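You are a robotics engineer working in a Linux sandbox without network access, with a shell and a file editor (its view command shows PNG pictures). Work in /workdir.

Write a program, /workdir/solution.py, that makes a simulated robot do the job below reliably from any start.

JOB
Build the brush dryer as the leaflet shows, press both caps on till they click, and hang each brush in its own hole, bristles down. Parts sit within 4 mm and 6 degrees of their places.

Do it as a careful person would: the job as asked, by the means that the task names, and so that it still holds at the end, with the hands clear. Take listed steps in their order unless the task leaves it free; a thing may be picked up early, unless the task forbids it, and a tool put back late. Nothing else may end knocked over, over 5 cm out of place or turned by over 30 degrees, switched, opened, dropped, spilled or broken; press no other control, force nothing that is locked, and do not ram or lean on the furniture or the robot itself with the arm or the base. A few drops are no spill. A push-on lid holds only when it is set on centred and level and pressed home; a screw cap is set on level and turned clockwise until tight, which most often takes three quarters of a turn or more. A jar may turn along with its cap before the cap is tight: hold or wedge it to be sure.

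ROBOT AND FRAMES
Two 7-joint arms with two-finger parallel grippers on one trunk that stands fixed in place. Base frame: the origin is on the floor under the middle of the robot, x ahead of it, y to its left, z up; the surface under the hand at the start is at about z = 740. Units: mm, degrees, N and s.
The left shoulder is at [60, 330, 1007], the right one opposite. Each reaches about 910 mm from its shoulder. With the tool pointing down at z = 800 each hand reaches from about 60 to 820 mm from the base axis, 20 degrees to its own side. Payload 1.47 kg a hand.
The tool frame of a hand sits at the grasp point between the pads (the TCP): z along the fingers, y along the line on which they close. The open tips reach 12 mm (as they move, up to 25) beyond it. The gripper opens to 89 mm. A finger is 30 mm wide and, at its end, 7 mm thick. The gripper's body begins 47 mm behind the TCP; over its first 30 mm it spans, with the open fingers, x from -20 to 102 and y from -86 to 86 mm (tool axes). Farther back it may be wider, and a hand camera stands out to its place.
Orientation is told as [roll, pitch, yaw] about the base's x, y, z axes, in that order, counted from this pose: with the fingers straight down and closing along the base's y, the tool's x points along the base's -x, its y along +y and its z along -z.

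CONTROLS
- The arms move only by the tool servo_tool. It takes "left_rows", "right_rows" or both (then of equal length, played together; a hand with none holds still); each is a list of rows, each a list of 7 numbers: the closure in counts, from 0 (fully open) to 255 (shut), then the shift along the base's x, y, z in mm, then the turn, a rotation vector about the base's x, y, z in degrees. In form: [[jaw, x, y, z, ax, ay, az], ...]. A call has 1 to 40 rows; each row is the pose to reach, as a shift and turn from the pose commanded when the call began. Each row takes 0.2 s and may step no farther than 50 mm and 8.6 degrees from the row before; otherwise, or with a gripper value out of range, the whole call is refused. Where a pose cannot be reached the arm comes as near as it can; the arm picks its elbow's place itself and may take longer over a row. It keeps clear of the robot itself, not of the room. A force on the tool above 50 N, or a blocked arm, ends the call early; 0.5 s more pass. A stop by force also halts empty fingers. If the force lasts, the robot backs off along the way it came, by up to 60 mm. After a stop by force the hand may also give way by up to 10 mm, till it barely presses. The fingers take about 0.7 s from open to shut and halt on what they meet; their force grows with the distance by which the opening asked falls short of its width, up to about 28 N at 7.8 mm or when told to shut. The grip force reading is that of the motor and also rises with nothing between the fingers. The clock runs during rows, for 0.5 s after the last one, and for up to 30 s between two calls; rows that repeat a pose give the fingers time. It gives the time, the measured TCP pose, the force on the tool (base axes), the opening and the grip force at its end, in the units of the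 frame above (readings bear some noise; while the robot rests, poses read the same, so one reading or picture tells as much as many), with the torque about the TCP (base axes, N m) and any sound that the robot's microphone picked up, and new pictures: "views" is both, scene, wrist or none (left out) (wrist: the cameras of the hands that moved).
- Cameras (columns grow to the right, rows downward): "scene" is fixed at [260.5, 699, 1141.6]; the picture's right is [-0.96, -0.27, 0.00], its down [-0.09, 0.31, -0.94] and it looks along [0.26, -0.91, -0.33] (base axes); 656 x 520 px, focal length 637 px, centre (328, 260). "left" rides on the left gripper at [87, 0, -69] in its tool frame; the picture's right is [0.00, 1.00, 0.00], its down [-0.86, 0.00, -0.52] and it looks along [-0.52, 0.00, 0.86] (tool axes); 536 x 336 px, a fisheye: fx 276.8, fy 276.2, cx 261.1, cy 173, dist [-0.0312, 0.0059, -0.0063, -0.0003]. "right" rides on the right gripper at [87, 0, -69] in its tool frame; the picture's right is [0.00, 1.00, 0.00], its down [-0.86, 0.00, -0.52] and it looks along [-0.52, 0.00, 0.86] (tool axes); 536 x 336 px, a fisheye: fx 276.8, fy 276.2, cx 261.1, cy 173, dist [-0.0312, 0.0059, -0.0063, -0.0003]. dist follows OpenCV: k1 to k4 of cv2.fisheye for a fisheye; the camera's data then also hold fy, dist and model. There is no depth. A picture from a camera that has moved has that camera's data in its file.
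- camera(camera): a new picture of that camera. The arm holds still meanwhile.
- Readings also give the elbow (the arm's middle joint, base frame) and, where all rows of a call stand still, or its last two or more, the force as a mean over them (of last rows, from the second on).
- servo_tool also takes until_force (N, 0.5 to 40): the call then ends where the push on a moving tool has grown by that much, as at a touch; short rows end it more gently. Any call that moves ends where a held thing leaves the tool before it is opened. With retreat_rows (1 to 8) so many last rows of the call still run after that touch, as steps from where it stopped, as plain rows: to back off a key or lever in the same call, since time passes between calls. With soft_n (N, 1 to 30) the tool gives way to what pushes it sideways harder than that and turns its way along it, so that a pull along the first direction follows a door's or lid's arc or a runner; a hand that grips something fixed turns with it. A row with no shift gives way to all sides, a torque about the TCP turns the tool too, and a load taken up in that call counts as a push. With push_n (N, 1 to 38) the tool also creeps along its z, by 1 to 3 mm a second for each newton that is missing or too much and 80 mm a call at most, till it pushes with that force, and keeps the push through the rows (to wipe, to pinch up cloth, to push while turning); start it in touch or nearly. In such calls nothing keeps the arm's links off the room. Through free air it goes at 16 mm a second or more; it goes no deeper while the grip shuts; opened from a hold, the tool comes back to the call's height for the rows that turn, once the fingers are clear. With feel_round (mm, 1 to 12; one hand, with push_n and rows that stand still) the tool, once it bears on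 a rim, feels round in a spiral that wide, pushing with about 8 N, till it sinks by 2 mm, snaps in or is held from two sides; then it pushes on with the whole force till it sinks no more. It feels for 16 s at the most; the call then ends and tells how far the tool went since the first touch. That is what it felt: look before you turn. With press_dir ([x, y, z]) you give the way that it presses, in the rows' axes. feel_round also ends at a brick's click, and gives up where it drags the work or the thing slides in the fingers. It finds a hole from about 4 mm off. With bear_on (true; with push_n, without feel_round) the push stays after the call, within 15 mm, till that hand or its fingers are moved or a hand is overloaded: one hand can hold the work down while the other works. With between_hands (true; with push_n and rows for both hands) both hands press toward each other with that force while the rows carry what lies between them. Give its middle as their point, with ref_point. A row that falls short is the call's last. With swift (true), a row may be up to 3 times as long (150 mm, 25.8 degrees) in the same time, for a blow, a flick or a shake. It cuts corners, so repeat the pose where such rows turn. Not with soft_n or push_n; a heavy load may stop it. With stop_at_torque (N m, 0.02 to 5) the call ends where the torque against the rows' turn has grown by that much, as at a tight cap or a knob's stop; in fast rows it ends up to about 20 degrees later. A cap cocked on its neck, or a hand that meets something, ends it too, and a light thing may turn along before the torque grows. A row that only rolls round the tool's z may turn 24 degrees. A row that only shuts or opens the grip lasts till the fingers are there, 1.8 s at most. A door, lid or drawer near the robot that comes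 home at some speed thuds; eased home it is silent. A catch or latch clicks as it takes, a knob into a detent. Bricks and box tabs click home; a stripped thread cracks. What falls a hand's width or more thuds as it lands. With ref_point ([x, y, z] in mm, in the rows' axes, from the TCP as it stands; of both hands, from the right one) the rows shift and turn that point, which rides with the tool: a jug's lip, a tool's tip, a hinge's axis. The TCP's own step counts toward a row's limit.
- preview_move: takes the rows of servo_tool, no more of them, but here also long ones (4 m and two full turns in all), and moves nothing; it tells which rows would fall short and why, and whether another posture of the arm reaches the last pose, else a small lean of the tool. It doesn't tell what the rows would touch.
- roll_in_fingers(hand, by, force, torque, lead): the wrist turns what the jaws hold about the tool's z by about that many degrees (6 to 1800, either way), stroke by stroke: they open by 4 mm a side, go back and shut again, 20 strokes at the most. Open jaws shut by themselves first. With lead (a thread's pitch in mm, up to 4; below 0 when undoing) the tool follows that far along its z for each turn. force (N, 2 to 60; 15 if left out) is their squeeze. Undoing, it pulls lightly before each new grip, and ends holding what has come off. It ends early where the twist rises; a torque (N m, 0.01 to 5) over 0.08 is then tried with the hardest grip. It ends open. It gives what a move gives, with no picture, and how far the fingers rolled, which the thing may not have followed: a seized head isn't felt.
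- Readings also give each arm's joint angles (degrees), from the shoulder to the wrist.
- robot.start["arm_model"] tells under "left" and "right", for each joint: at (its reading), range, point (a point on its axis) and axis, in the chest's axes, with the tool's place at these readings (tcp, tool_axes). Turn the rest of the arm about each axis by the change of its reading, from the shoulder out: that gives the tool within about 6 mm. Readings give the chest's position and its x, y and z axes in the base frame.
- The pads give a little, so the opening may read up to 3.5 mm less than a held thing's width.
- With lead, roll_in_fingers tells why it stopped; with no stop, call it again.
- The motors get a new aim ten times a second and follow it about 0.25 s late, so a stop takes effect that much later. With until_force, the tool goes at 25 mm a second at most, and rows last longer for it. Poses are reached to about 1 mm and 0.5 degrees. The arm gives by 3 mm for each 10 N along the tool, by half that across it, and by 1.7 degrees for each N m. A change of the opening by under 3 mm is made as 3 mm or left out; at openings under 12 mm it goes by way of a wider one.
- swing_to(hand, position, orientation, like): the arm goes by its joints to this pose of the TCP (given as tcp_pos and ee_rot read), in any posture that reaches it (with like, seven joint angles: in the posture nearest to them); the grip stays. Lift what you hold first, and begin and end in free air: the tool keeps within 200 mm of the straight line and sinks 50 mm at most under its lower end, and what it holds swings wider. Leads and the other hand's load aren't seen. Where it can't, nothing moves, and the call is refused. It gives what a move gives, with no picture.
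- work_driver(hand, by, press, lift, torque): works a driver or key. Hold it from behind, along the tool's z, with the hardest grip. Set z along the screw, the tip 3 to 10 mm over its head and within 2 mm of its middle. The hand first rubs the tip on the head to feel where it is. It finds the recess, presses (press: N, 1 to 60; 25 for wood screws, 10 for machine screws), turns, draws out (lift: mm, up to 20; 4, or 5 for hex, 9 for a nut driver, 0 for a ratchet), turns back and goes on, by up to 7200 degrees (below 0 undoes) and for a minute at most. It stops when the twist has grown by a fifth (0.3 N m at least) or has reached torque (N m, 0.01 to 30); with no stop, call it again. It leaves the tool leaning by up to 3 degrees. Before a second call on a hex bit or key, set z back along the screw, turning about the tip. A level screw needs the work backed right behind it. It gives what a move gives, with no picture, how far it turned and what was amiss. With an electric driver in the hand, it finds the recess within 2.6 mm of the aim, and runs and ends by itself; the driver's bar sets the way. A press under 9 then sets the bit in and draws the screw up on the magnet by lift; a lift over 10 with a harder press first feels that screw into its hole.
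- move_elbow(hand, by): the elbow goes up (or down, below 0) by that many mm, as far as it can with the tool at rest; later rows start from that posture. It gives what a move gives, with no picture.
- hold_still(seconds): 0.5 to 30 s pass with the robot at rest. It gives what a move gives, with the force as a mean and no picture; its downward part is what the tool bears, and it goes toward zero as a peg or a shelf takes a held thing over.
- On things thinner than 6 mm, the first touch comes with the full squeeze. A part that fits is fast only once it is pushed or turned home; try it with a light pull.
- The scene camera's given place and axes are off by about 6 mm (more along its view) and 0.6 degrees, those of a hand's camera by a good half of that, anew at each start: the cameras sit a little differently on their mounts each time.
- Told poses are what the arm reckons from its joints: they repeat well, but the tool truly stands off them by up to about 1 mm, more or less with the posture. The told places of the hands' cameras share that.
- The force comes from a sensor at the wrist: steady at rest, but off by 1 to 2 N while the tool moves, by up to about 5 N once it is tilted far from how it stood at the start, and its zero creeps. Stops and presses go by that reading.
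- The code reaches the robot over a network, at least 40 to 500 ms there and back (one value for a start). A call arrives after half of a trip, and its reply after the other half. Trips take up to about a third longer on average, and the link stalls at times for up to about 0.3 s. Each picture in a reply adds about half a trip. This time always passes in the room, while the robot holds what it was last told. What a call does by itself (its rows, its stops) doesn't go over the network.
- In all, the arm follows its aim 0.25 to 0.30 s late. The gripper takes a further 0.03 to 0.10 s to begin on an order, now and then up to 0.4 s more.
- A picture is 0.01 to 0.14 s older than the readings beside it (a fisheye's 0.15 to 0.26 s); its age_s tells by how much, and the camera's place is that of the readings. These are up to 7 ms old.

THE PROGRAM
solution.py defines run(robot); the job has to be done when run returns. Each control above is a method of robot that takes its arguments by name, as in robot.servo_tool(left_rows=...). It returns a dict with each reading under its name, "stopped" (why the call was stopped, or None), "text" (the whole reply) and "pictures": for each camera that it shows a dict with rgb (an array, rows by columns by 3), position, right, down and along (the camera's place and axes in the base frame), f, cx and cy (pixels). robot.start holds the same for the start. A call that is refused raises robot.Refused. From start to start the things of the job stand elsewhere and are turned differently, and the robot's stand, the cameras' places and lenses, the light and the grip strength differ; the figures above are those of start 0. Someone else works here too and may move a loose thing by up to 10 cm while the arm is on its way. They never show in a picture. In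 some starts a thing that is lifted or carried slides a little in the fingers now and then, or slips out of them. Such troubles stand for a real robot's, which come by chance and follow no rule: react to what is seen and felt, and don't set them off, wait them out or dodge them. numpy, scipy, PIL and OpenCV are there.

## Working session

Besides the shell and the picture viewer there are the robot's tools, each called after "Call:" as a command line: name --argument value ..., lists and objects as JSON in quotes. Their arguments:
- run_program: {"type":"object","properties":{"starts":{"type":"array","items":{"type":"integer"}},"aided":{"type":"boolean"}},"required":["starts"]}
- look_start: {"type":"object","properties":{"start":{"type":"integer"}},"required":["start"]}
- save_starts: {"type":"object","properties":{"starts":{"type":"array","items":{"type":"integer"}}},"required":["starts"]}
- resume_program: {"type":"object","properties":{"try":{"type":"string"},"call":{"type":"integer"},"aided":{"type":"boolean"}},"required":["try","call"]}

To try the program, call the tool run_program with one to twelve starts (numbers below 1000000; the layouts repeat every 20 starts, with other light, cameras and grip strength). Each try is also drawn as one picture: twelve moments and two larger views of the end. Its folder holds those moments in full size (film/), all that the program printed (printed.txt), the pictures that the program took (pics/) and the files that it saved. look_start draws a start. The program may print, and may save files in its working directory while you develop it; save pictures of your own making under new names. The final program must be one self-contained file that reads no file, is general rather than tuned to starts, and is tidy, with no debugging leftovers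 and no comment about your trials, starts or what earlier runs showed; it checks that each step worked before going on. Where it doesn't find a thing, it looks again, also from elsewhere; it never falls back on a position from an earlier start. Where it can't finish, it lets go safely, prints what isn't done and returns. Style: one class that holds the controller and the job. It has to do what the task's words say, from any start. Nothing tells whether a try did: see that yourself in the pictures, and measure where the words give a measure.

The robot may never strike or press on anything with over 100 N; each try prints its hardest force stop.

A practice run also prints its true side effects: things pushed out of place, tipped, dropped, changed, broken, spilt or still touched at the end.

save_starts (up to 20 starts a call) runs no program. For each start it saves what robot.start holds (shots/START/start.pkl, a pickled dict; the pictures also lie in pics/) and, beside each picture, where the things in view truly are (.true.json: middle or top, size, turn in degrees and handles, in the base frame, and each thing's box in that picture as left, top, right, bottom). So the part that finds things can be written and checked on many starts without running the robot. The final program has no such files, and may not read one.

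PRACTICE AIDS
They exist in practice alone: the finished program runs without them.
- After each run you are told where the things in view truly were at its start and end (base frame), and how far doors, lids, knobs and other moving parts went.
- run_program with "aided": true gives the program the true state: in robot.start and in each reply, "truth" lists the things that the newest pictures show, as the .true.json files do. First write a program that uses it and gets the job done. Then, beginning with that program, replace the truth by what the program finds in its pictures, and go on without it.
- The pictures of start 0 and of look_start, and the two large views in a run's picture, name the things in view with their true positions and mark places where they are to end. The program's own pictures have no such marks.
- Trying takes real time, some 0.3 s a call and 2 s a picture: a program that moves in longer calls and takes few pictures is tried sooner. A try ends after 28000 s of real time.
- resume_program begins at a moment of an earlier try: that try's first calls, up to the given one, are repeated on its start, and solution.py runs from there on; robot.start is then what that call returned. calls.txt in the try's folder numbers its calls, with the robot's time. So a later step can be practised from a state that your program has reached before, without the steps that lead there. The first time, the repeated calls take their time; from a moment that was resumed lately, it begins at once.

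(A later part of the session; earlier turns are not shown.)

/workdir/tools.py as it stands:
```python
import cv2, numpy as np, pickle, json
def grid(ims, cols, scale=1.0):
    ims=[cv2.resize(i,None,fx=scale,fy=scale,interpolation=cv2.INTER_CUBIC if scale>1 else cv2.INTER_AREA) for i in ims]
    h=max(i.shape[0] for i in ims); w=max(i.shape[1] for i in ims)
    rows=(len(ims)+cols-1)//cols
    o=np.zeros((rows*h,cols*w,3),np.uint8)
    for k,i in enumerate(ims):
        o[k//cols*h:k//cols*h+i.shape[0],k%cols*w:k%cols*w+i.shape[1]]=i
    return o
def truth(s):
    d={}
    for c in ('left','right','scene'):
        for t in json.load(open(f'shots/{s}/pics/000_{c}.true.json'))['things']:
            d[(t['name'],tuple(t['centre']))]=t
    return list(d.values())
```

View /workdir/v/a.png

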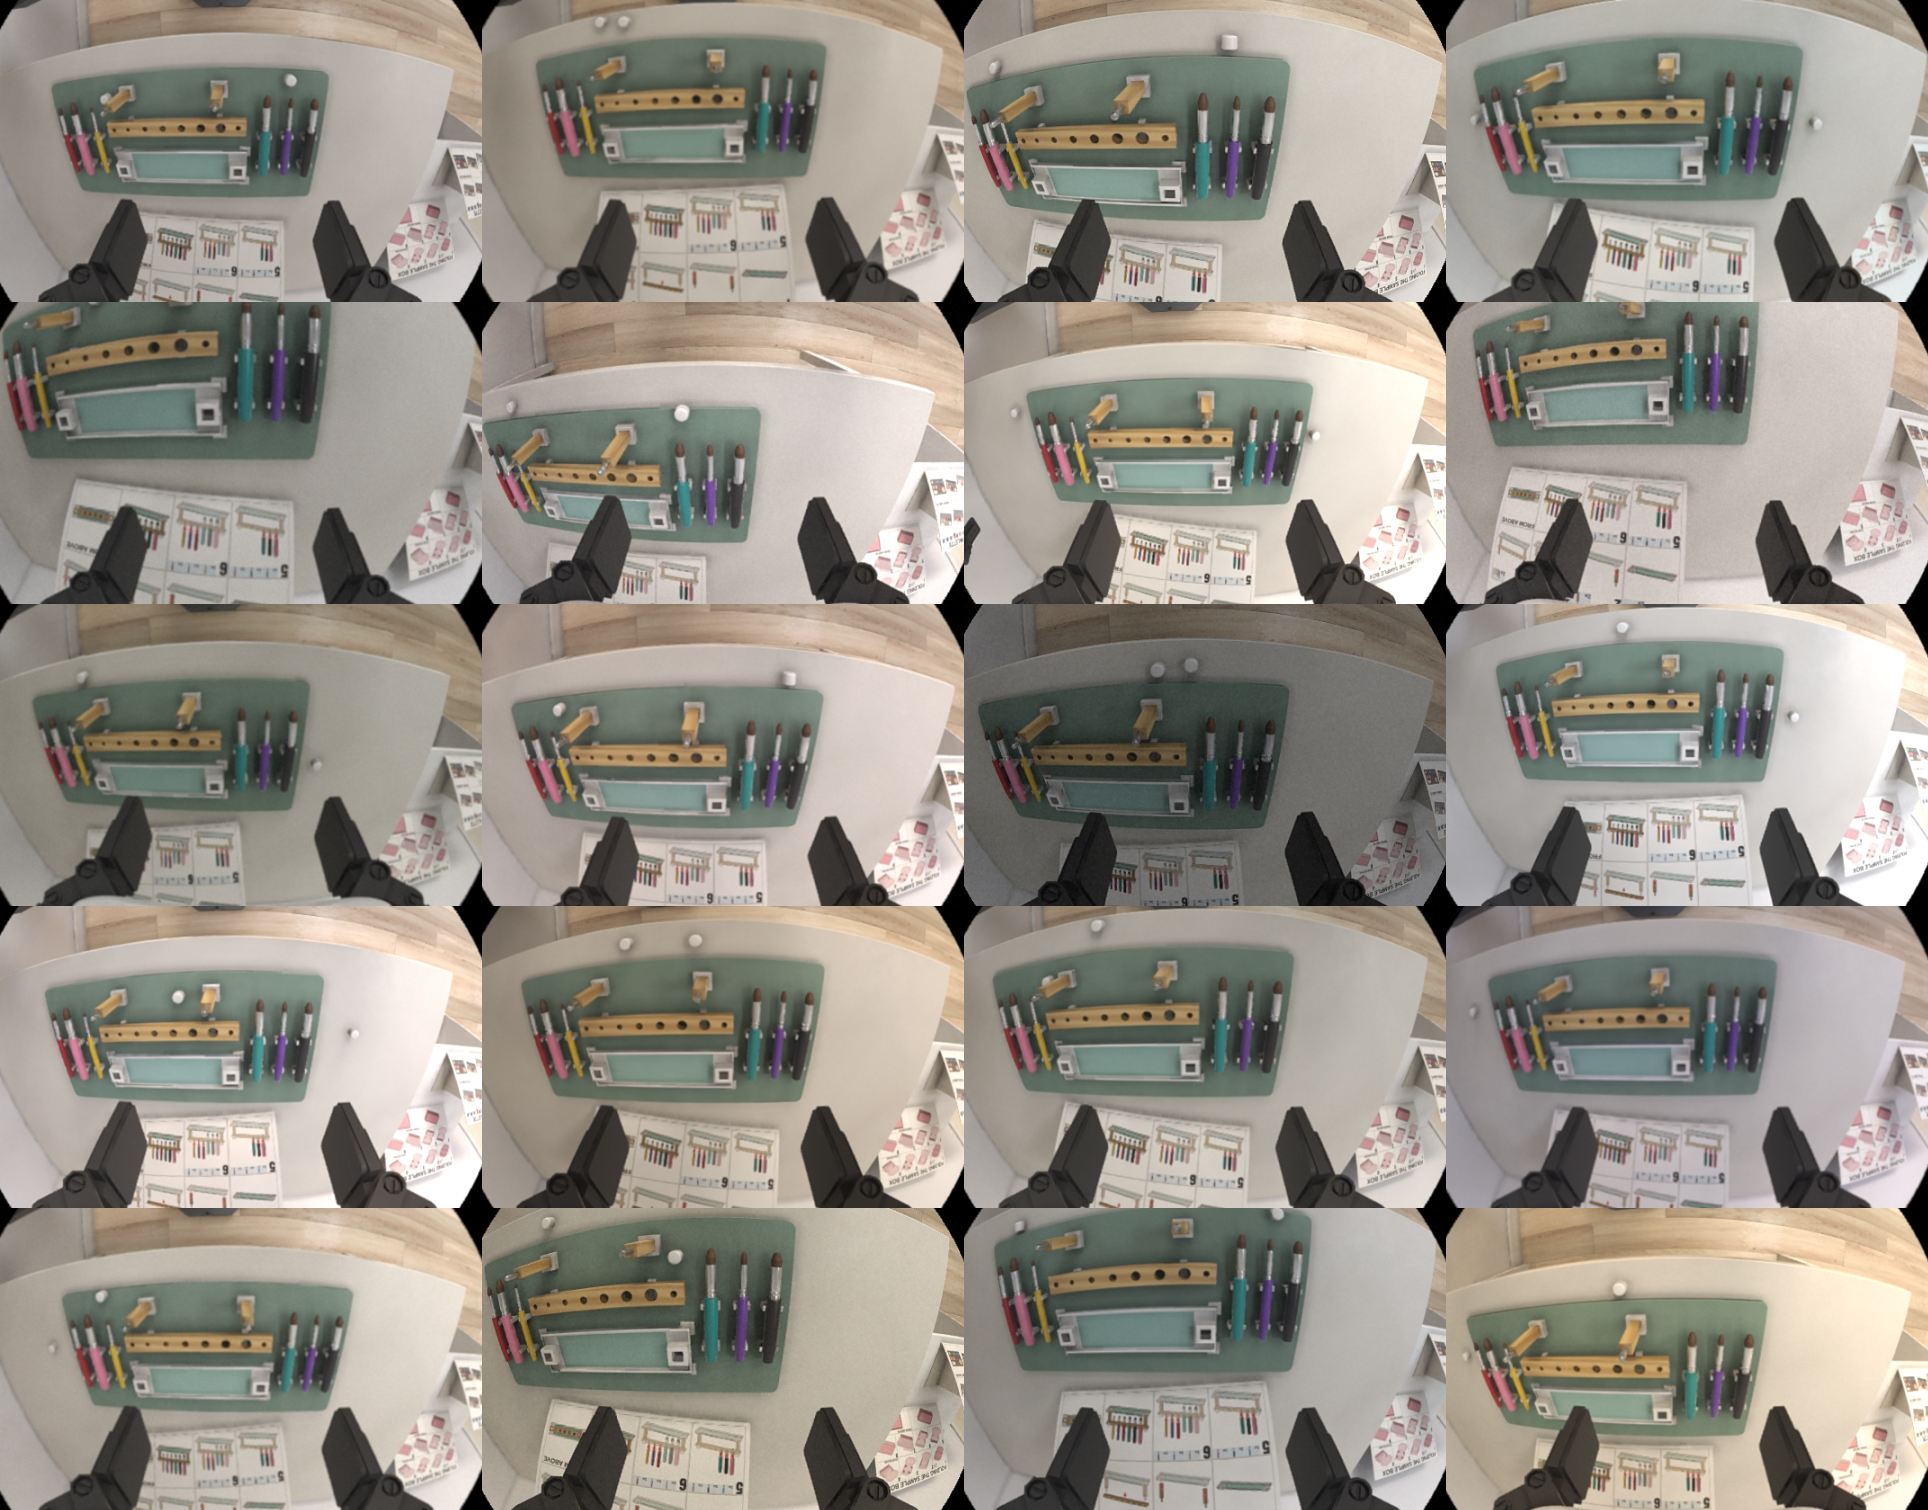

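Call:
look_start --start 7

```text
time: 0.0
left_tcp_pos: [430.8, 246.8, 1080.3]
left_ee_rot: [0.0, 0.0, 0.0]
left_contact_force: [0.0, 0.0, 0.0]
left_wrist_torque: [0.0, 0.0, 0.0]
left_finger_gap: 88.8
left_gripper_force: 0.1
left_joint angles: [64.1, -26.8, -40.1, 117.0, -17.0, 84.4, -151.2]
left_elbow: [48.0, 430.9, 1287.0]
right_tcp_pos: [447.6, -117.6, 1042.4]
right_ee_rot: [0.0, -0.1, 0.1]
right_contact_force: [0.0, 0.0, 0.0]
right_wrist_torque: [0.0, 0.0, 0.0]
right_finger_gap: 88.8
right_gripper_force: 0.0
right_joint angles: [42.7, -7.6, -13.1, 112.6, -1.8, 74.7, -149.9]
right_elbow: [77.0, -331.0, 1303.9]
chest position: [-0.0, -0.0, 1007.1]
chest axes: [[1.0, 0.0, 0.0], [0.0, 1.0, 0.0], [0.0, 0.0, 1.0]]
pictures: runs/002_start7/pics/000_scene.png, runs/002_start7/pics/000_right.png, runs/002_start7/pics/000_left.png
```

View /workdir/runs/002_start7/pics/000_scene.png

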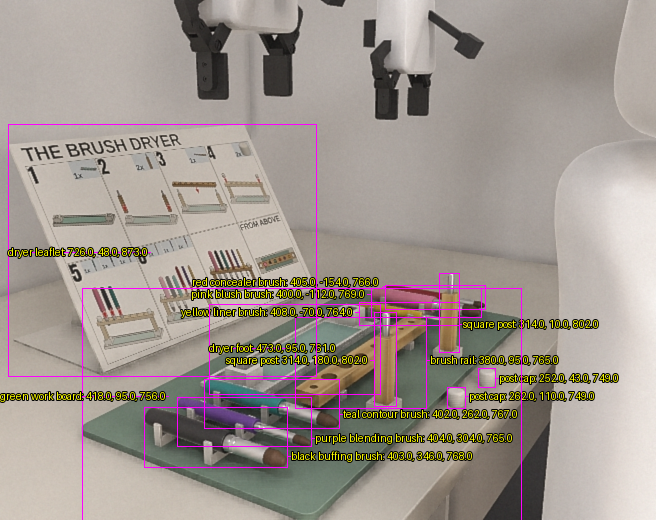

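```bash
cd /workdir; ls -R runs; python3 -c "
from tools import *
cv2.imwrite('v/b.png',cv2.resize(cv2.imread('shots/7/pics/000_scene.png')[110:350,0:330],None,fx=5,fy=5,interpolation=cv2.INTER_CUBIC))
"
```

```text
runs:
002_start7

runs/002_start7:
pics

runs/002_start7/pics:
000_left.json
000_left.png
000_right.json
000_right.png
000_scene.json
000_scene.png
```

View /workdir/v/b.png

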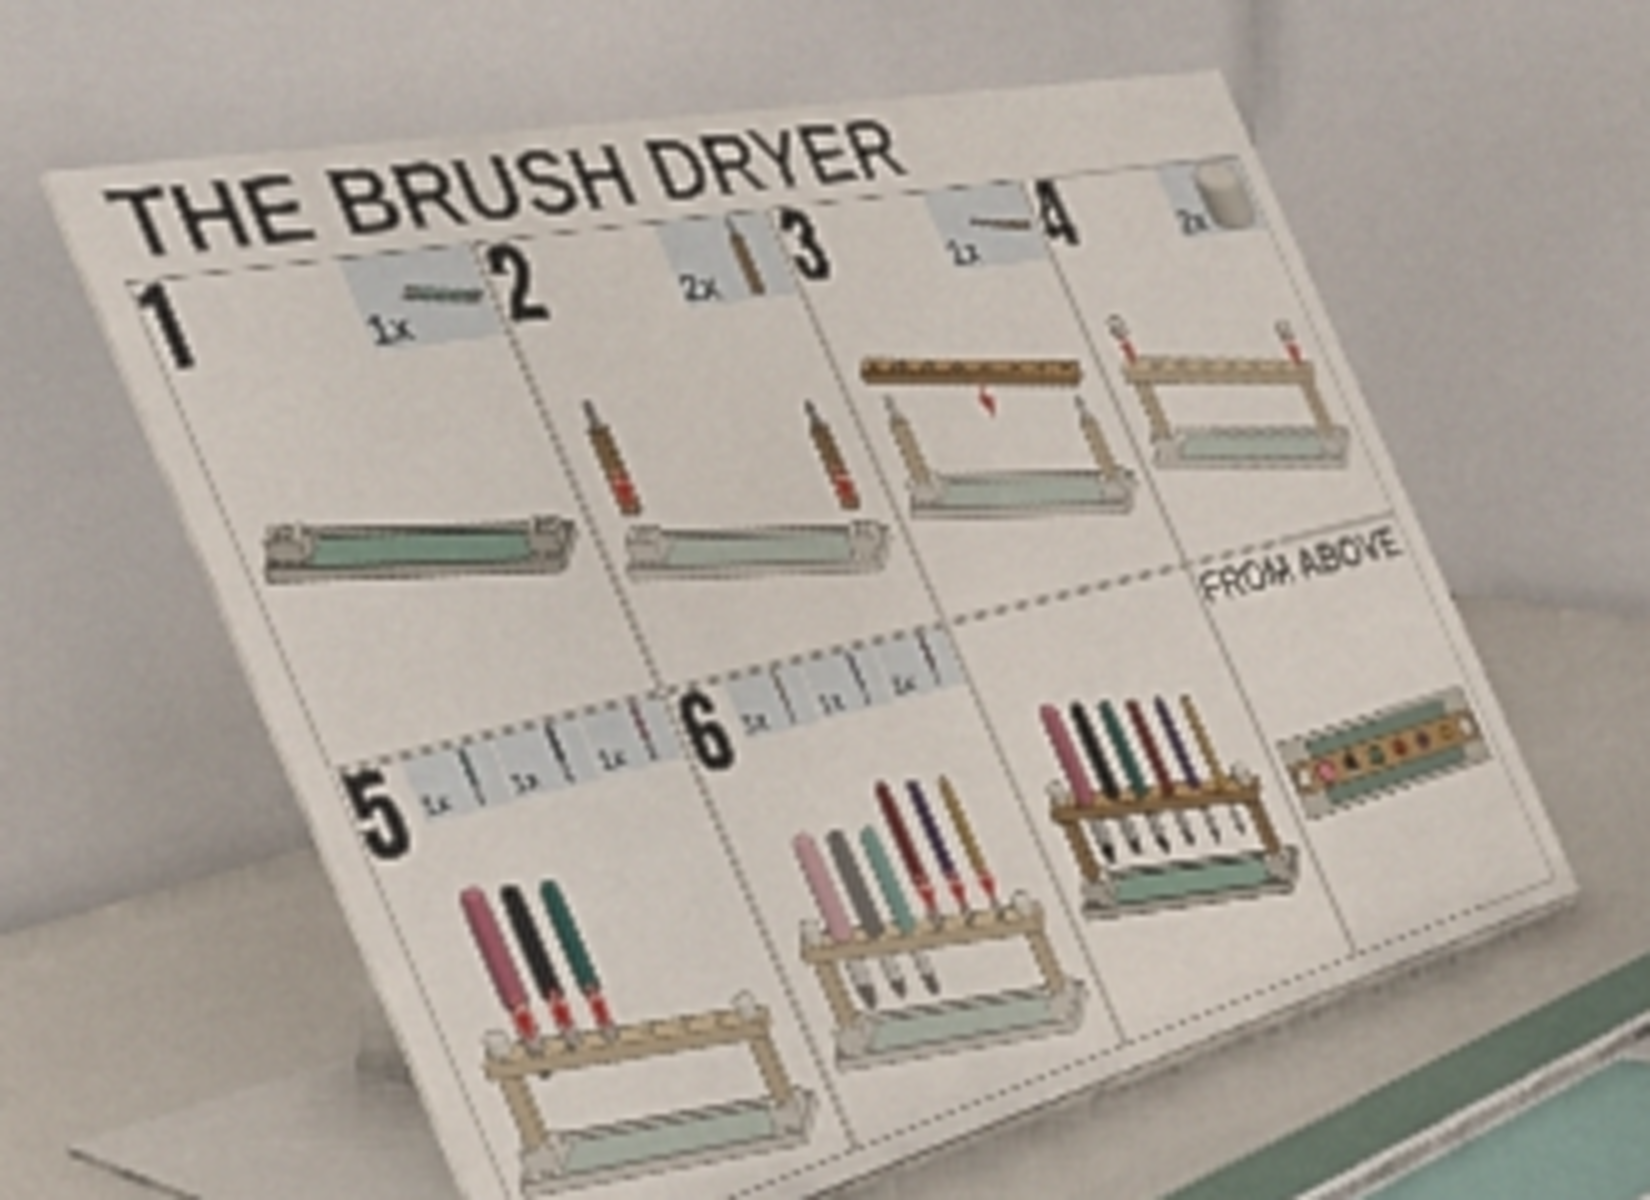

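```bash
cd /workdir; cat > xbase.py <<'E'
import numpy as np, pickle, time, cv2
from scipy.spatial.transform import Rotation as Rot
R0=np.diag([-1.,1,-1])
def rot(axis,deg): return Rot.from_euler(axis,deg,degrees=True).as_matrix()
def ori(yaw=0,pitch=0,roll=0):
    return rot('z',yaw)@rot('y',pitch)@rot('x',roll)@R0
class X:
    def __init__(s,robot):
        s.r=robot; s.last=robot.start; s.jaw={'left':0,'right':0}; s.log=[]; s.n=0
    def pose(s,h):
        return np.array(s.last[h+'_tcp_pos'],float), Rot.from_euler('xyz',s.last[h+'_ee_rot'],degrees=True).as_matrix()@R0
    def upd(s,r):
        s.last={**s.last,**r}; return r
    def move(s,h,p=None,R=None,jaw=None,step=40,ang=8,hold=0,**kw):
        p0,Rc=s.pose(h)
        d=(np.array(p,float)-p0) if p is not None else np.zeros(3)
        w=Rot.from_matrix(R@Rc.T).as_rotvec(degrees=True) if R is not None else np.zeros(3)
        if jaw is not None: s.jaw[h]=jaw
        n=int(max(1,np.ceil(np.linalg.norm(d)/step),np.ceil(np.linalg.norm(w)/ang)))
        rows=[[s.jaw[h],*(d*k/n),*(w*k/n)] for k in range(1,n+1)]
        rows+= [rows[-1]]*hold
        r=s.upd(s.r.servo_tool(**{h+'_rows':[[float(x) for x in r] for r in rows]},**kw))
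        if r['stopped']: print('STOP',r['stopped'])
        return r
    def swing(s,h,p,R,like=None):
        e=Rot.from_matrix(R@R0.T).as_euler('xyz',degrees=True)
        kw={'like':like} if like is not None else {}
        return s.upd(s.r.swing_to(hand=h,position=[float(x) for x in p],orientation=[float(x) for x in e],**kw))
    def show(s,h,tag=''):
        l=s.last; print(tag,'t',l['time'],l[h+'_tcp_pos'],l[h+'_ee_rot'],'F',l[h+'_contact_force'],'T',l[h+'_wrist_torque'],'gap',l[h+'_finger_gap'],l[h+'_gripper_force'],'q',l[h+'_joint angles'])
    def pic(s,h,tag=''):
        r=s.r.camera(camera=h)
        pic=r['pictures'][h]
        s.log.append(dict(tag=tag,cam=h,pic=pic,read={k:v for k,v in s.last.items() if k not in('pictures','arm_model')},truth=r.get('truth')))
        return r
    def save(s):
        pickle.dump(s.log,open('log.pkl','wb'))
E
cat > ex1.py <<'E'
def run(robot):
    x=X(robot)
    print([m for m in dir(robot) if not m.startswith('_')])
    print(robot.start['truth'][:2])
    bx,by=518,-55
    r=x.move('right',[400,-450,1050]); print(r['text']); print(list(r))
    def look(h,pt,dist,yaw=0,tilt=0,tag=''):
        R=ori(yaw,31.2+tilt)
        along=R@np.array([-.518,0,.855])
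        c=np.array(pt)-along*dist
        p=c-R@np.array([87,0,-69])
        x.move(h,p,R,hold=1); x.show(h,tag); return x.pic(h,tag)
    r=look('left',[bx,by,760],330,tag='over'); print(r['text']); print(list(r))
    look('left',[bx+55,by+117,774],190,tag='sockL')
    look('left',[bx+55,by-117,774],190,tag='sockR')
    look('left',[bx-38,by,772],260,tag='rail')
    look('left',[bx-10,by+209,765],200,tag='brL')
    look('left',[bx-104,by+85,800],190,tilt=-40,tag='post')
    look('left',[bx-123,by+206,757],160,tilt=-31,tag='cap')
    look('left',[bx+55,by+117,774],160,tilt=-31,tag='sock')
    x.move('left',[400,250,1050],ori())
    look('right',[bx-10,by-207,765],200,tag='brR')
    look('right',[bx+55,by-117,774],190,tag='sockR')
    look('right',[bx,by,760],330,tag='over')
    x.save()
E
cat xbase.py ex1.py > solution.py
```

```text
(no output)
```

Call:
run_program --starts '[0]' --aided true

```text
start 0: the program ran to its end; ended at 25 s after 24 calls; force stops 0; side effects: none; picture: runs/003_start0/film.png
truly, at the start (base frame, mm): brush rail middle [480.0, -55.0, 765.0], turned -90.0 degrees; square post middle [414.0, 30.0, 802.0], turned -90.0 degrees; square post middle [414.0, -140.0, 802.0], turned -90.0 degrees; pink blush brush middle [500.0, -262.0, 769.0], turned -90.0 degrees; black buffing brush middle [503.0, 196.0, 768.0], turned -90.0 degrees; teal contour brush middle [502.0, 112.0, 767.0], turned -90.0 degrees; red concealer brush middle [505.0, -304.0, 766.0], turned -90.0 degrees; purple blending brush middle [504.0, 154.0, 765.0], turned -90.0 degrees; yellow liner brush middle [508.0, -220.0, 764.0], turned -90.0 degrees; post cap middle [395.0, 151.0, 756.0], turned 178.0 degrees; post cap middle [421.0, -187.0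, 756.0], turned -95.0 degrees; green work board middle [518.0, -55.0, 756.0], turned -90.0 degrees; dryer foot middle [573.0, -55.0, 761.0], turned -90.0 degrees
truly, at the end (base frame, mm): brush rail middle [480.0, -55.0, 765.0], turned -90.0 degrees; square post middle [414.0, 30.0, 802.0], turned -90.0 degrees; square post middle [414.0, -140.0, 802.0], turned -90.0 degrees; pink blush brush middle [500.0, -262.0, 769.0], turned -90.0 degrees; black buffing brush middle [503.0, 196.0, 768.0], turned -90.0 degrees; teal contour brush middle [502.0, 112.0, 767.0], turned -90.0 degrees; red concealer brush middle [505.0, -304.0, 766.0], turned -90.0 degrees; purple blending brush middle [504.0, 154.0, 765.0], turned -90.0 degrees; yellow liner brush middle [508.0, -220.0, 764.0], turned -90.0 degrees; post cap middle [395.0, 151.0, 756.0], turned 178.0 degrees; post cap middle [421.0, -187.0, 756.0], turned -95.0 degrees; dryer foot middle [573.0, -55.0, 761.0], turned -90.0 degrees; green work board middle [518.0, -55.0, 756.0], turned -90.0 degrees; dryer leaflet middle [823.0, -38.0, 873.0], turned -93.0 degrees
.0]
right_finger_gap: 88.8
right_gripper_force: 0.1
right_joint angles: [-65.1, -30.0, 35.7, 125.4, 17.4, 80.2, 143.7]
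right_elbow: [42.1, -218.0, 1282.1]
right joints allow a turn about the tool's z of: [90.0, -340.0]
chest position: [-0.0, 0.2, 1006.9]
chest axes: [[1.0, 0.0, 0.0], [0.0, 1.0, -0.0001], [0.0, 0.0001, 1.0]]
['stopped', 'text', 'time', 'left_tcp_pos', 'left_ee_rot', 'left_contact_force', 'left_wrist_torque', 'left_finger_gap', 'left_gripper_force', 'left_joint angles', 'left_elbow', 'right_tcp_pos', 'right_ee_rot', 'right_contact_force', 'right_wrist_torque', 'right_finger_gap', 'right_gripper_force', 'right_joint angles', 'right_elbow', "right joints allow a turn about the tool's z of", 'chest position', 'chest axes', 'truth', 'pictures']
over t 3.4 [520.2, -31.6, 1007.9] [0.2, 24.6, -0.1] F [0.5, 0.1, 0.2] T [-0.01, 0.07, 0.01] gap 88.8 0.1 q [30.8, 56.8, 5.4, 23.7, 10.3, 119.8, -142.0]
taken
['stopped', 'text', 'taken', 'truth', 'pictures']
sockL t 5.0 [564.4, 16.5, 933.1] [-0.3, 27.8, 0.1] F [0.7, 0.1, 0.2] T [-0.02, 0.09, 0.01] gap 88.8 0.1 q [24.7, 65.4, 7.4, 20.9, 7.7, 118.1, -148.5]
sockR t 5.9 [563.8, 14.1, 931.8] [-0.2, 27.8, 0.0] F [0.6, 0.1, 0.0] T [-0.02, 0.09, 0.0] gap 88.8 0.2 q [24.9, 65.2, 7.4, 21.5, 7.6, 117.6, -148.4]
rail t 7.2 [527.5, -38.9, 928.3] [-0.2, 30.1, 0.2] F [0.8, -0.2, -0.3] T [0.02, 0.15, -0.02] gap 88.8 0.1 q [28.4, 65.5, 13.1, 22.8, 6.4, 116.8, -141.6]
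brL t 9.3 [546.3, 154.2, 860.4] [-0.3, 31.2, -0.4] F [0.7, 0.2, -0.1] T [-0.02, 0.11, 0.01] gap 88.8 0.1 q [15.9, 41.0, 0.0, 75.6, 8.3, 93.6, -166.1]
post t 11.4 [388.2, 29.6, 890.9] [-0.2, -8.7, 0.3] F [-0.3, 0.0, 0.0] T [0.01, -0.05, 0.0] gap 88.8 0.0 q [34.7, -2.9, 9.9, 135.4, -8.2, 41.4, -129.3]
cap t 13.1 [399.4, 151.4, 824.5] [0.3, 0.1, 0.1] F [-0.1, 0.1, 0.0] T [-0.01, -0.01, 0.0] gap 88.8 0.1 q [27.1, -1.8, 0.7, 145.5, -0.3, 36.6, -151.9]
sock t 14.9 [578.1, 61.8, 841.4] [-0.1, 0.3, 0.0] F [0.1, 0.2, -0.3] T [-0.03, 0.02, 0.0] gap 88.8 0.1 q [27.9, 29.4, -0.6, 98.2, 0.6, 52.6, -153.1]
brR t 21.6 [546.7, -261.9, 860.5] [0.2, 31.1, 0.3] F [-0.6, 0.2, -0.2] T [-0.04, -0.06, 0.01] gap 88.8 0.0 q [-128.5, -75.7, 91.7, 77.7, 60.6, 119.0, 149.5]
sockR t 23.1 [611.7, -172.0, 859.7] [0.0, 31.1, 0.0] F [-0.3, 0.5, -0.2] T [-0.09, -0.02, 0.03] gap 88.8 0.0 q [-147.3, -79.8, 91.7, 36.4, 79.9, 128.2, 175.0]
over t 24.8 [602.7, -157.1, 877.2] [0.1, 31.1, 0.0] F [-0.2, 0.4, -0.3] T [-0.06, -0.01, 0.04] gap 88.8 0.0 q [-144.7, -81.9, 80.2, 38.8, 89.9, 133.5, 174.9]
```

```bash
cd /workdir; ls runs/003_start0 runs/003_start0/pics | head -50; cat runs/003_start0/calls.txt | cut -c1-200 | head -8; head -30 runs/003_start0/printed.txt | cut -c1-600; cat >> tools.py <<'E'
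def load(run): return pickle.load(open(f'runs/{run}/log.pkl','rb'))
def bgr(e): return np.ascontiguousarray(e['pic']['rgb'][:,:,::-1])
E
python3 -c "
from tools import *
L=load('003_start0')
cv2.imwrite('v/a.png',grid([bgr(L[i]) for i in (1,3,4,5,6,7)],2,1.8))
"
```

```text
runs/003_start0:
calls.txt
film
film.png
log.pkl
pics
printed.txt
solution.py

runs/003_start0/pics:
000_left.json
000_left.png
000_right.json
000_right.png
000_scene.json
000_scene.png
003_left.json
003_left.png
006_left.json
006_left.png
008_left.json
008_left.png
010_left.json
010_left.png
012_left.json
012_left.png
015_left.json
015_left.png
017_left.json
017_left.png
019_left.json
019_left.png
023_right.json
023_right.png
025_right.json
025_right.png
028_right.json
028_right.png
1 1.4 s servo_tool
2 3.4 s servo_tool
3 3.5 s camera
4 5.0 s servo_tool
5 5.1 s camera
6 5.9 s servo_tool
7 5.9 s camera
8 7.2 s servo_tool
['Refused', 'start']
[{'name': 'brush rail', 'centre': [480.0, -55.0, 765.0], 'size': [264.0, 30.0, 14.0], 'yaw': -90.0, 'tilt': 0, 'foot_top_z': [758.0, 772.0]}, {'name': 'square post', 'centre': [414.0, 30.0, 802.0], 'size': [16.0, 16.0, 109.0], 'yaw': -90.0, 'tilt': 0, 'foot_top_z': [748.0, 857.0]}]
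time: 1.4
left_tcp_pos: [387.6, 54.8, 1094.4]
left_ee_rot: [0.0, 0.0, 0.0]
left_contact_force: [-0.2, 0.2, -0.1]
left_wrist_torque: [-0.03, -0.03, 0.0]
left_finger_gap: 88.8
left_gripper_force: 0.0
left_joint angles: [37.1, -9.7, 2.6, 106.5, 0.4, 83.2, -140.3]
left_elbow: [60.0, 327.0, 1304.8]
right_tcp_pos: [399.3, -450.2, 1050.2]
right_ee_rot: [0.1, -0.1, 0.1]
right_contact_force: [-0.1, 0.2, 0.4]
right_wrist_torque: [-0.03, -0.01, 0.0]
right_finger_gap: 88.8
right_gripper_force: 0.1
right_joint angles: [-65.1, -30.0, 35.7, 125.4, 17.4, 80.2, 143.7]
right_elbow: [42.1, -218.0, 1282.1]
right joints allow a turn about the tool's z of: [90.0, -340.0]
chest position: [-0.0, 0.2, 1006.9]
chest axes: [[1.0, 0.0, 0.0], [0.0, 1.0, -0.0001], [0.0, 0.0001, 1.0]]
['stopped', 'text', 'time', 'left_tcp_pos', 'left_ee_rot', 'left_contact_force', 'left_wrist_torque', 'left_finger_gap', 'left_gripper_force', 'left_joint angles', 'left_elbow', 'right_tcp_pos', 'right_ee_rot', 'right_contact_force', 'right_wrist_torque', 'right_finger_gap', 'right_gripper_force', 'right_joint angles', 'right_elbow', "right joints allow a turn about the tool's z of", 'chest position', 'chest axes', 'truth', 'pictures']
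over t 3.4 [520.2, -31.6, 1007.9] [0.2, 24.6, -0.1] F [0.5, 0.1, 0.2] T [-0.01, 0.07, 0.01] gap 88.8 0.1 q [30.8, 56.8, 5.4, 23.7, 10.3, 119.8, -142.0]
taken
['stopped', 'text', 'taken', 'truth', 'pictures']
sockL t 5.0 [564.4, 16.5, 933.1] [-0.3, 27.8, 0.1] F [0.7, 0.1, 0.2] T [-0.02, 0.09, 0.01] gap 88.8 0.1 q [24.7, 65.4, 7.4, 20.9, 7.7, 118.1, -148.5]
sockR t 5.9 [563.8, 14.1, 931.8] [-0.2, 27.8, 0.0] F [0.6, 0.1, 0.0] T [-0.02, 0.09, 0.0] gap 88.8 0.2 q [24.9, 65.2, 7.4, 21.5, 7.6, 117.6, -148.4]
rail t 7.2 [527.5, -38.9, 928.3] [-0.2, 30.1, 0.2] F [0.8, -0.2, -0.3] T [0.02, 0.15, -0.02] gap 88.8 0.1 q [28.4, 65.5, 13.1, 22.8, 6.4, 116.8, -141.6]
brL t 9.3 [546.3, 154.2, 860.4] [-0.3, 31.2, -0.4] F [0.7, 0.2, -0.1] T [-0.02, 0.11, 0.01] gap 88.8 0.1 q [15.9, 41.0, 0.0, 75.6, 8.3, 93.6, -166.1]
```

View /workdir/v/a.png

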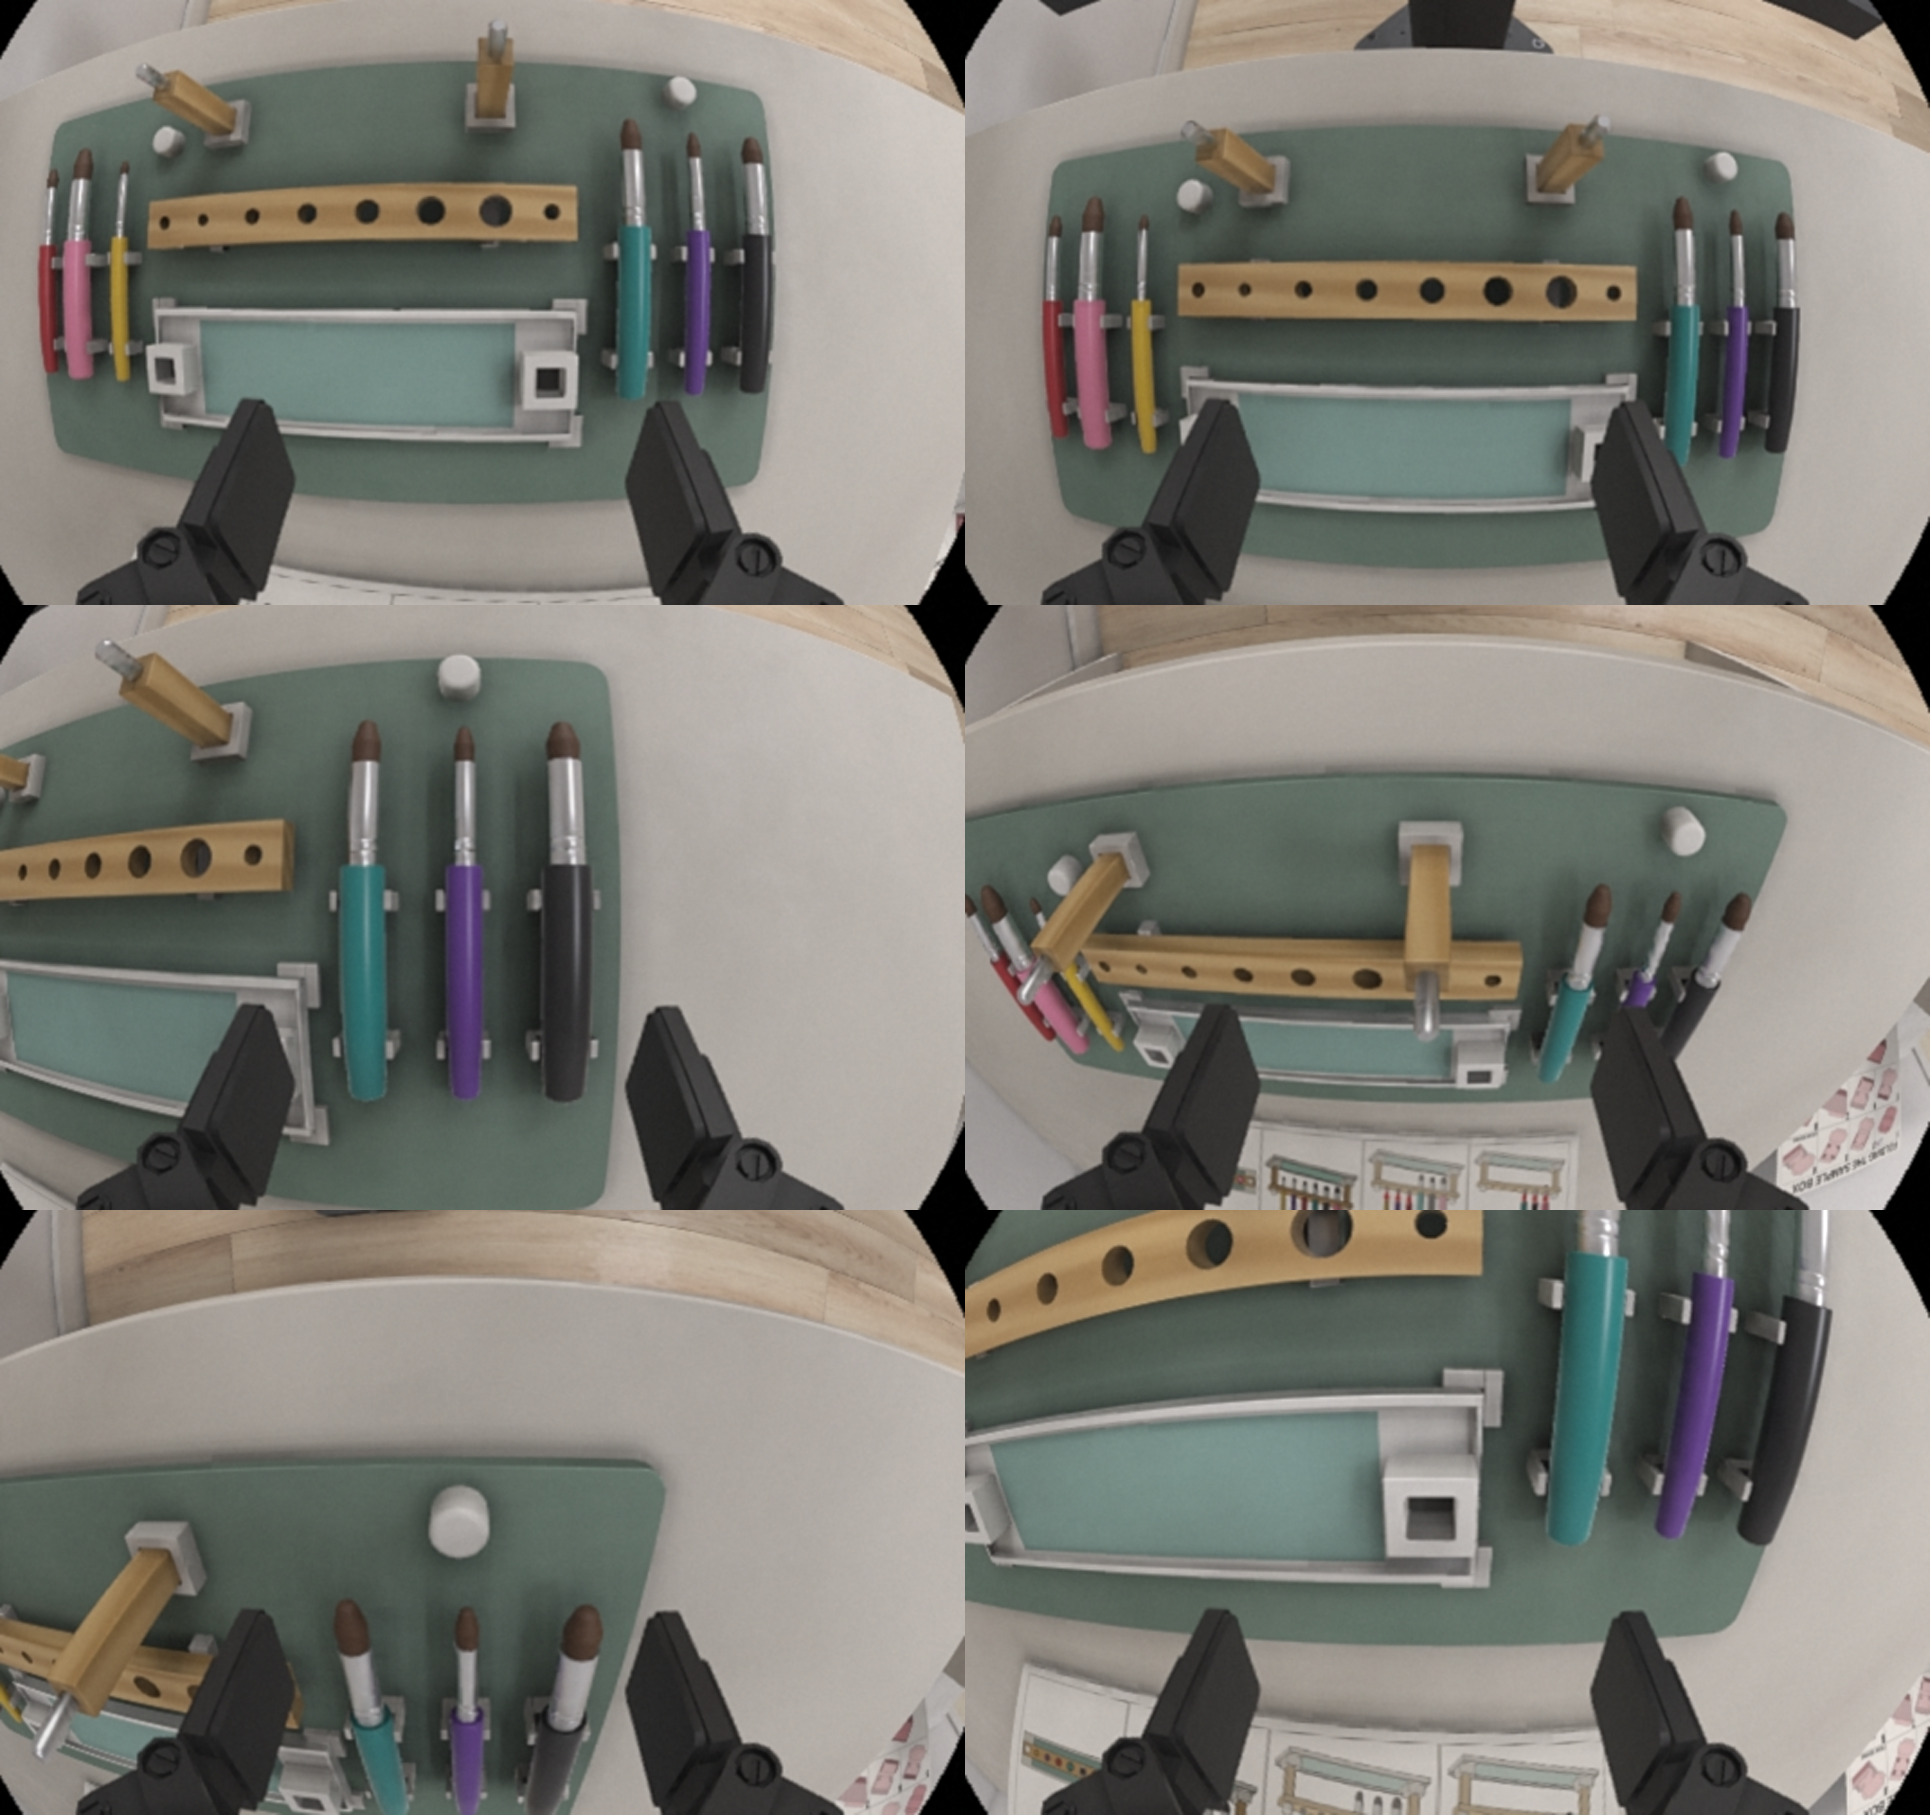

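```bash
cd /workdir; cat >> tools.py <<'E'
from scipy.spatial.transform import Rotation as Rot
class Cam:
    def __init__(s,pic,corr=None):
        s.pic=pic; s.c=np.array(pic['position'],float)
        M=np.array([pic['right'],pic['down'],pic['along']],float).T
        u,_,vt=np.linalg.svd(M); s.R=u@vt
        if corr is not None:
            s.c=s.c+s.R@corr[:3]; s.R=s.R@Rot.from_rotvec(corr[3:],degrees=True).as_matrix()
        s.fish='dist' in pic
    def proj(s,P):
        q=(np.asarray(P,float)-s.c)@s.R; p=s.pic
        if not s.fish: return np.stack([p['cx']+p['f']*q[...,0]/q[...,2],p['cy']+p['f']*q[...,1]/q[...,2]],-1)
        r=np.hypot(q[...,0],q[...,1])+1e-9; t=np.arctan2(r,q[...,2]); k=p['dist']; t2=t*t
        d=t*(1+t2*(k[0]+t2*(k[1]+t2*(k[2]+t2*k[3]))))/r
        return np.stack([p['cx']+p['f']*d*q[...,0],p['cy']+p['fy']*d*q[...,1]],-1)
    def ray(s,uv):
        uv=np.asarray(uv,float); p=s.pic
        a=(uv[...,0]-p['cx'])/p['f']; b=(uv[...,1]-p['cy'])/p.get('fy',p['f'])
        if not s.fish: v=np.stack([a,b,np.ones_like(a)],-1); v/=np.linalg.norm(v,axis=-1,keepdims=True); return v@s.R.T
        d=np.hypot(a,b)+1e-12; t=d.copy(); k=p['dist']
        for _ in range(12):
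            t2=t*t; t=d/(1+t2*(k[0]+t2*(k[1]+t2*(k[2]+t2*k[3]))))
        return np.stack([np.sin(t)*a/d,np.sin(t)*b/d,np.cos(t)],-1)@s.R.T
    def hit(s,uv,z):
        v=s.ray(uv); return s.c+v*((z-s.c[2])/v[...,2])[...,None]
def plane(cam,o,eu,ev,ur,vr,k=4,ticks=10):
    u=np.arange(ur[0],ur[1],1/k); v=np.arange(vr[0],vr[1],1/k)
    P=np.array(o,float)+u[None,:,None]*np.array(eu,float)+v[:,None,None]*np.array(ev,float)
    m=cam.proj(P).astype(np.float32)
    im=cv2.remap(np.ascontiguousarray(cam.pic['rgb'][:,:,::-1]),m[...,0],m[...,1],cv2.INTER_CUBIC)
    if ticks:
        o2=im.copy()
        for a in np.arange(np.ceil(ur[0]/ticks)*ticks,ur[1],ticks):
            x=int(round((a-ur[0])*k)); cv2.line(o2,(x,0),(x,im.shape[0]),(0,255,255),1); cv2.putText(im,str(int(a)),(x+1,10),0,.35,(0,0,255),1)
        for a in np.arange(np.ceil(vr[0]/ticks)*ticks,vr[1],ticks):
            y=int(round((a-vr[0])*k)); cv2.line(o2,(0,y),(im.shape[1],y),(0,255,255),1); cv2.putText(im,str(int(a)),(1,y-1),0,.35,(0,0,255),1)
        im=cv2.addWeighted(im,.75,o2,.25,0)
    return im
E
python3 -c "
from tools import *
L=load('003_start0')
a=plane(Cam(L[3]['pic']),[480,-55,772],[0,1,0],[1,0,0],(-145,145),(-30,30),6)
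b=plane(Cam(L[1]['pic']),[573,-55,774],[0,1,0],[1,0,0],(-145,145),(-50,50),6)
c=plane(Cam(L[4]['pic']),[518,154,767],[1,0,0],[0,-1,0],(-145,145),(-60,60),6)
cv2.imwrite('v/a.png',np.vstack([a,b,c]))
print(L[3]['pic'].keys())
"
```

```text
dict_keys(['position', 'right', 'down', 'along', 'f', 'cx', 'cy', 'fy', 'dist', 'model', 'age_s', 'rgb'])
```

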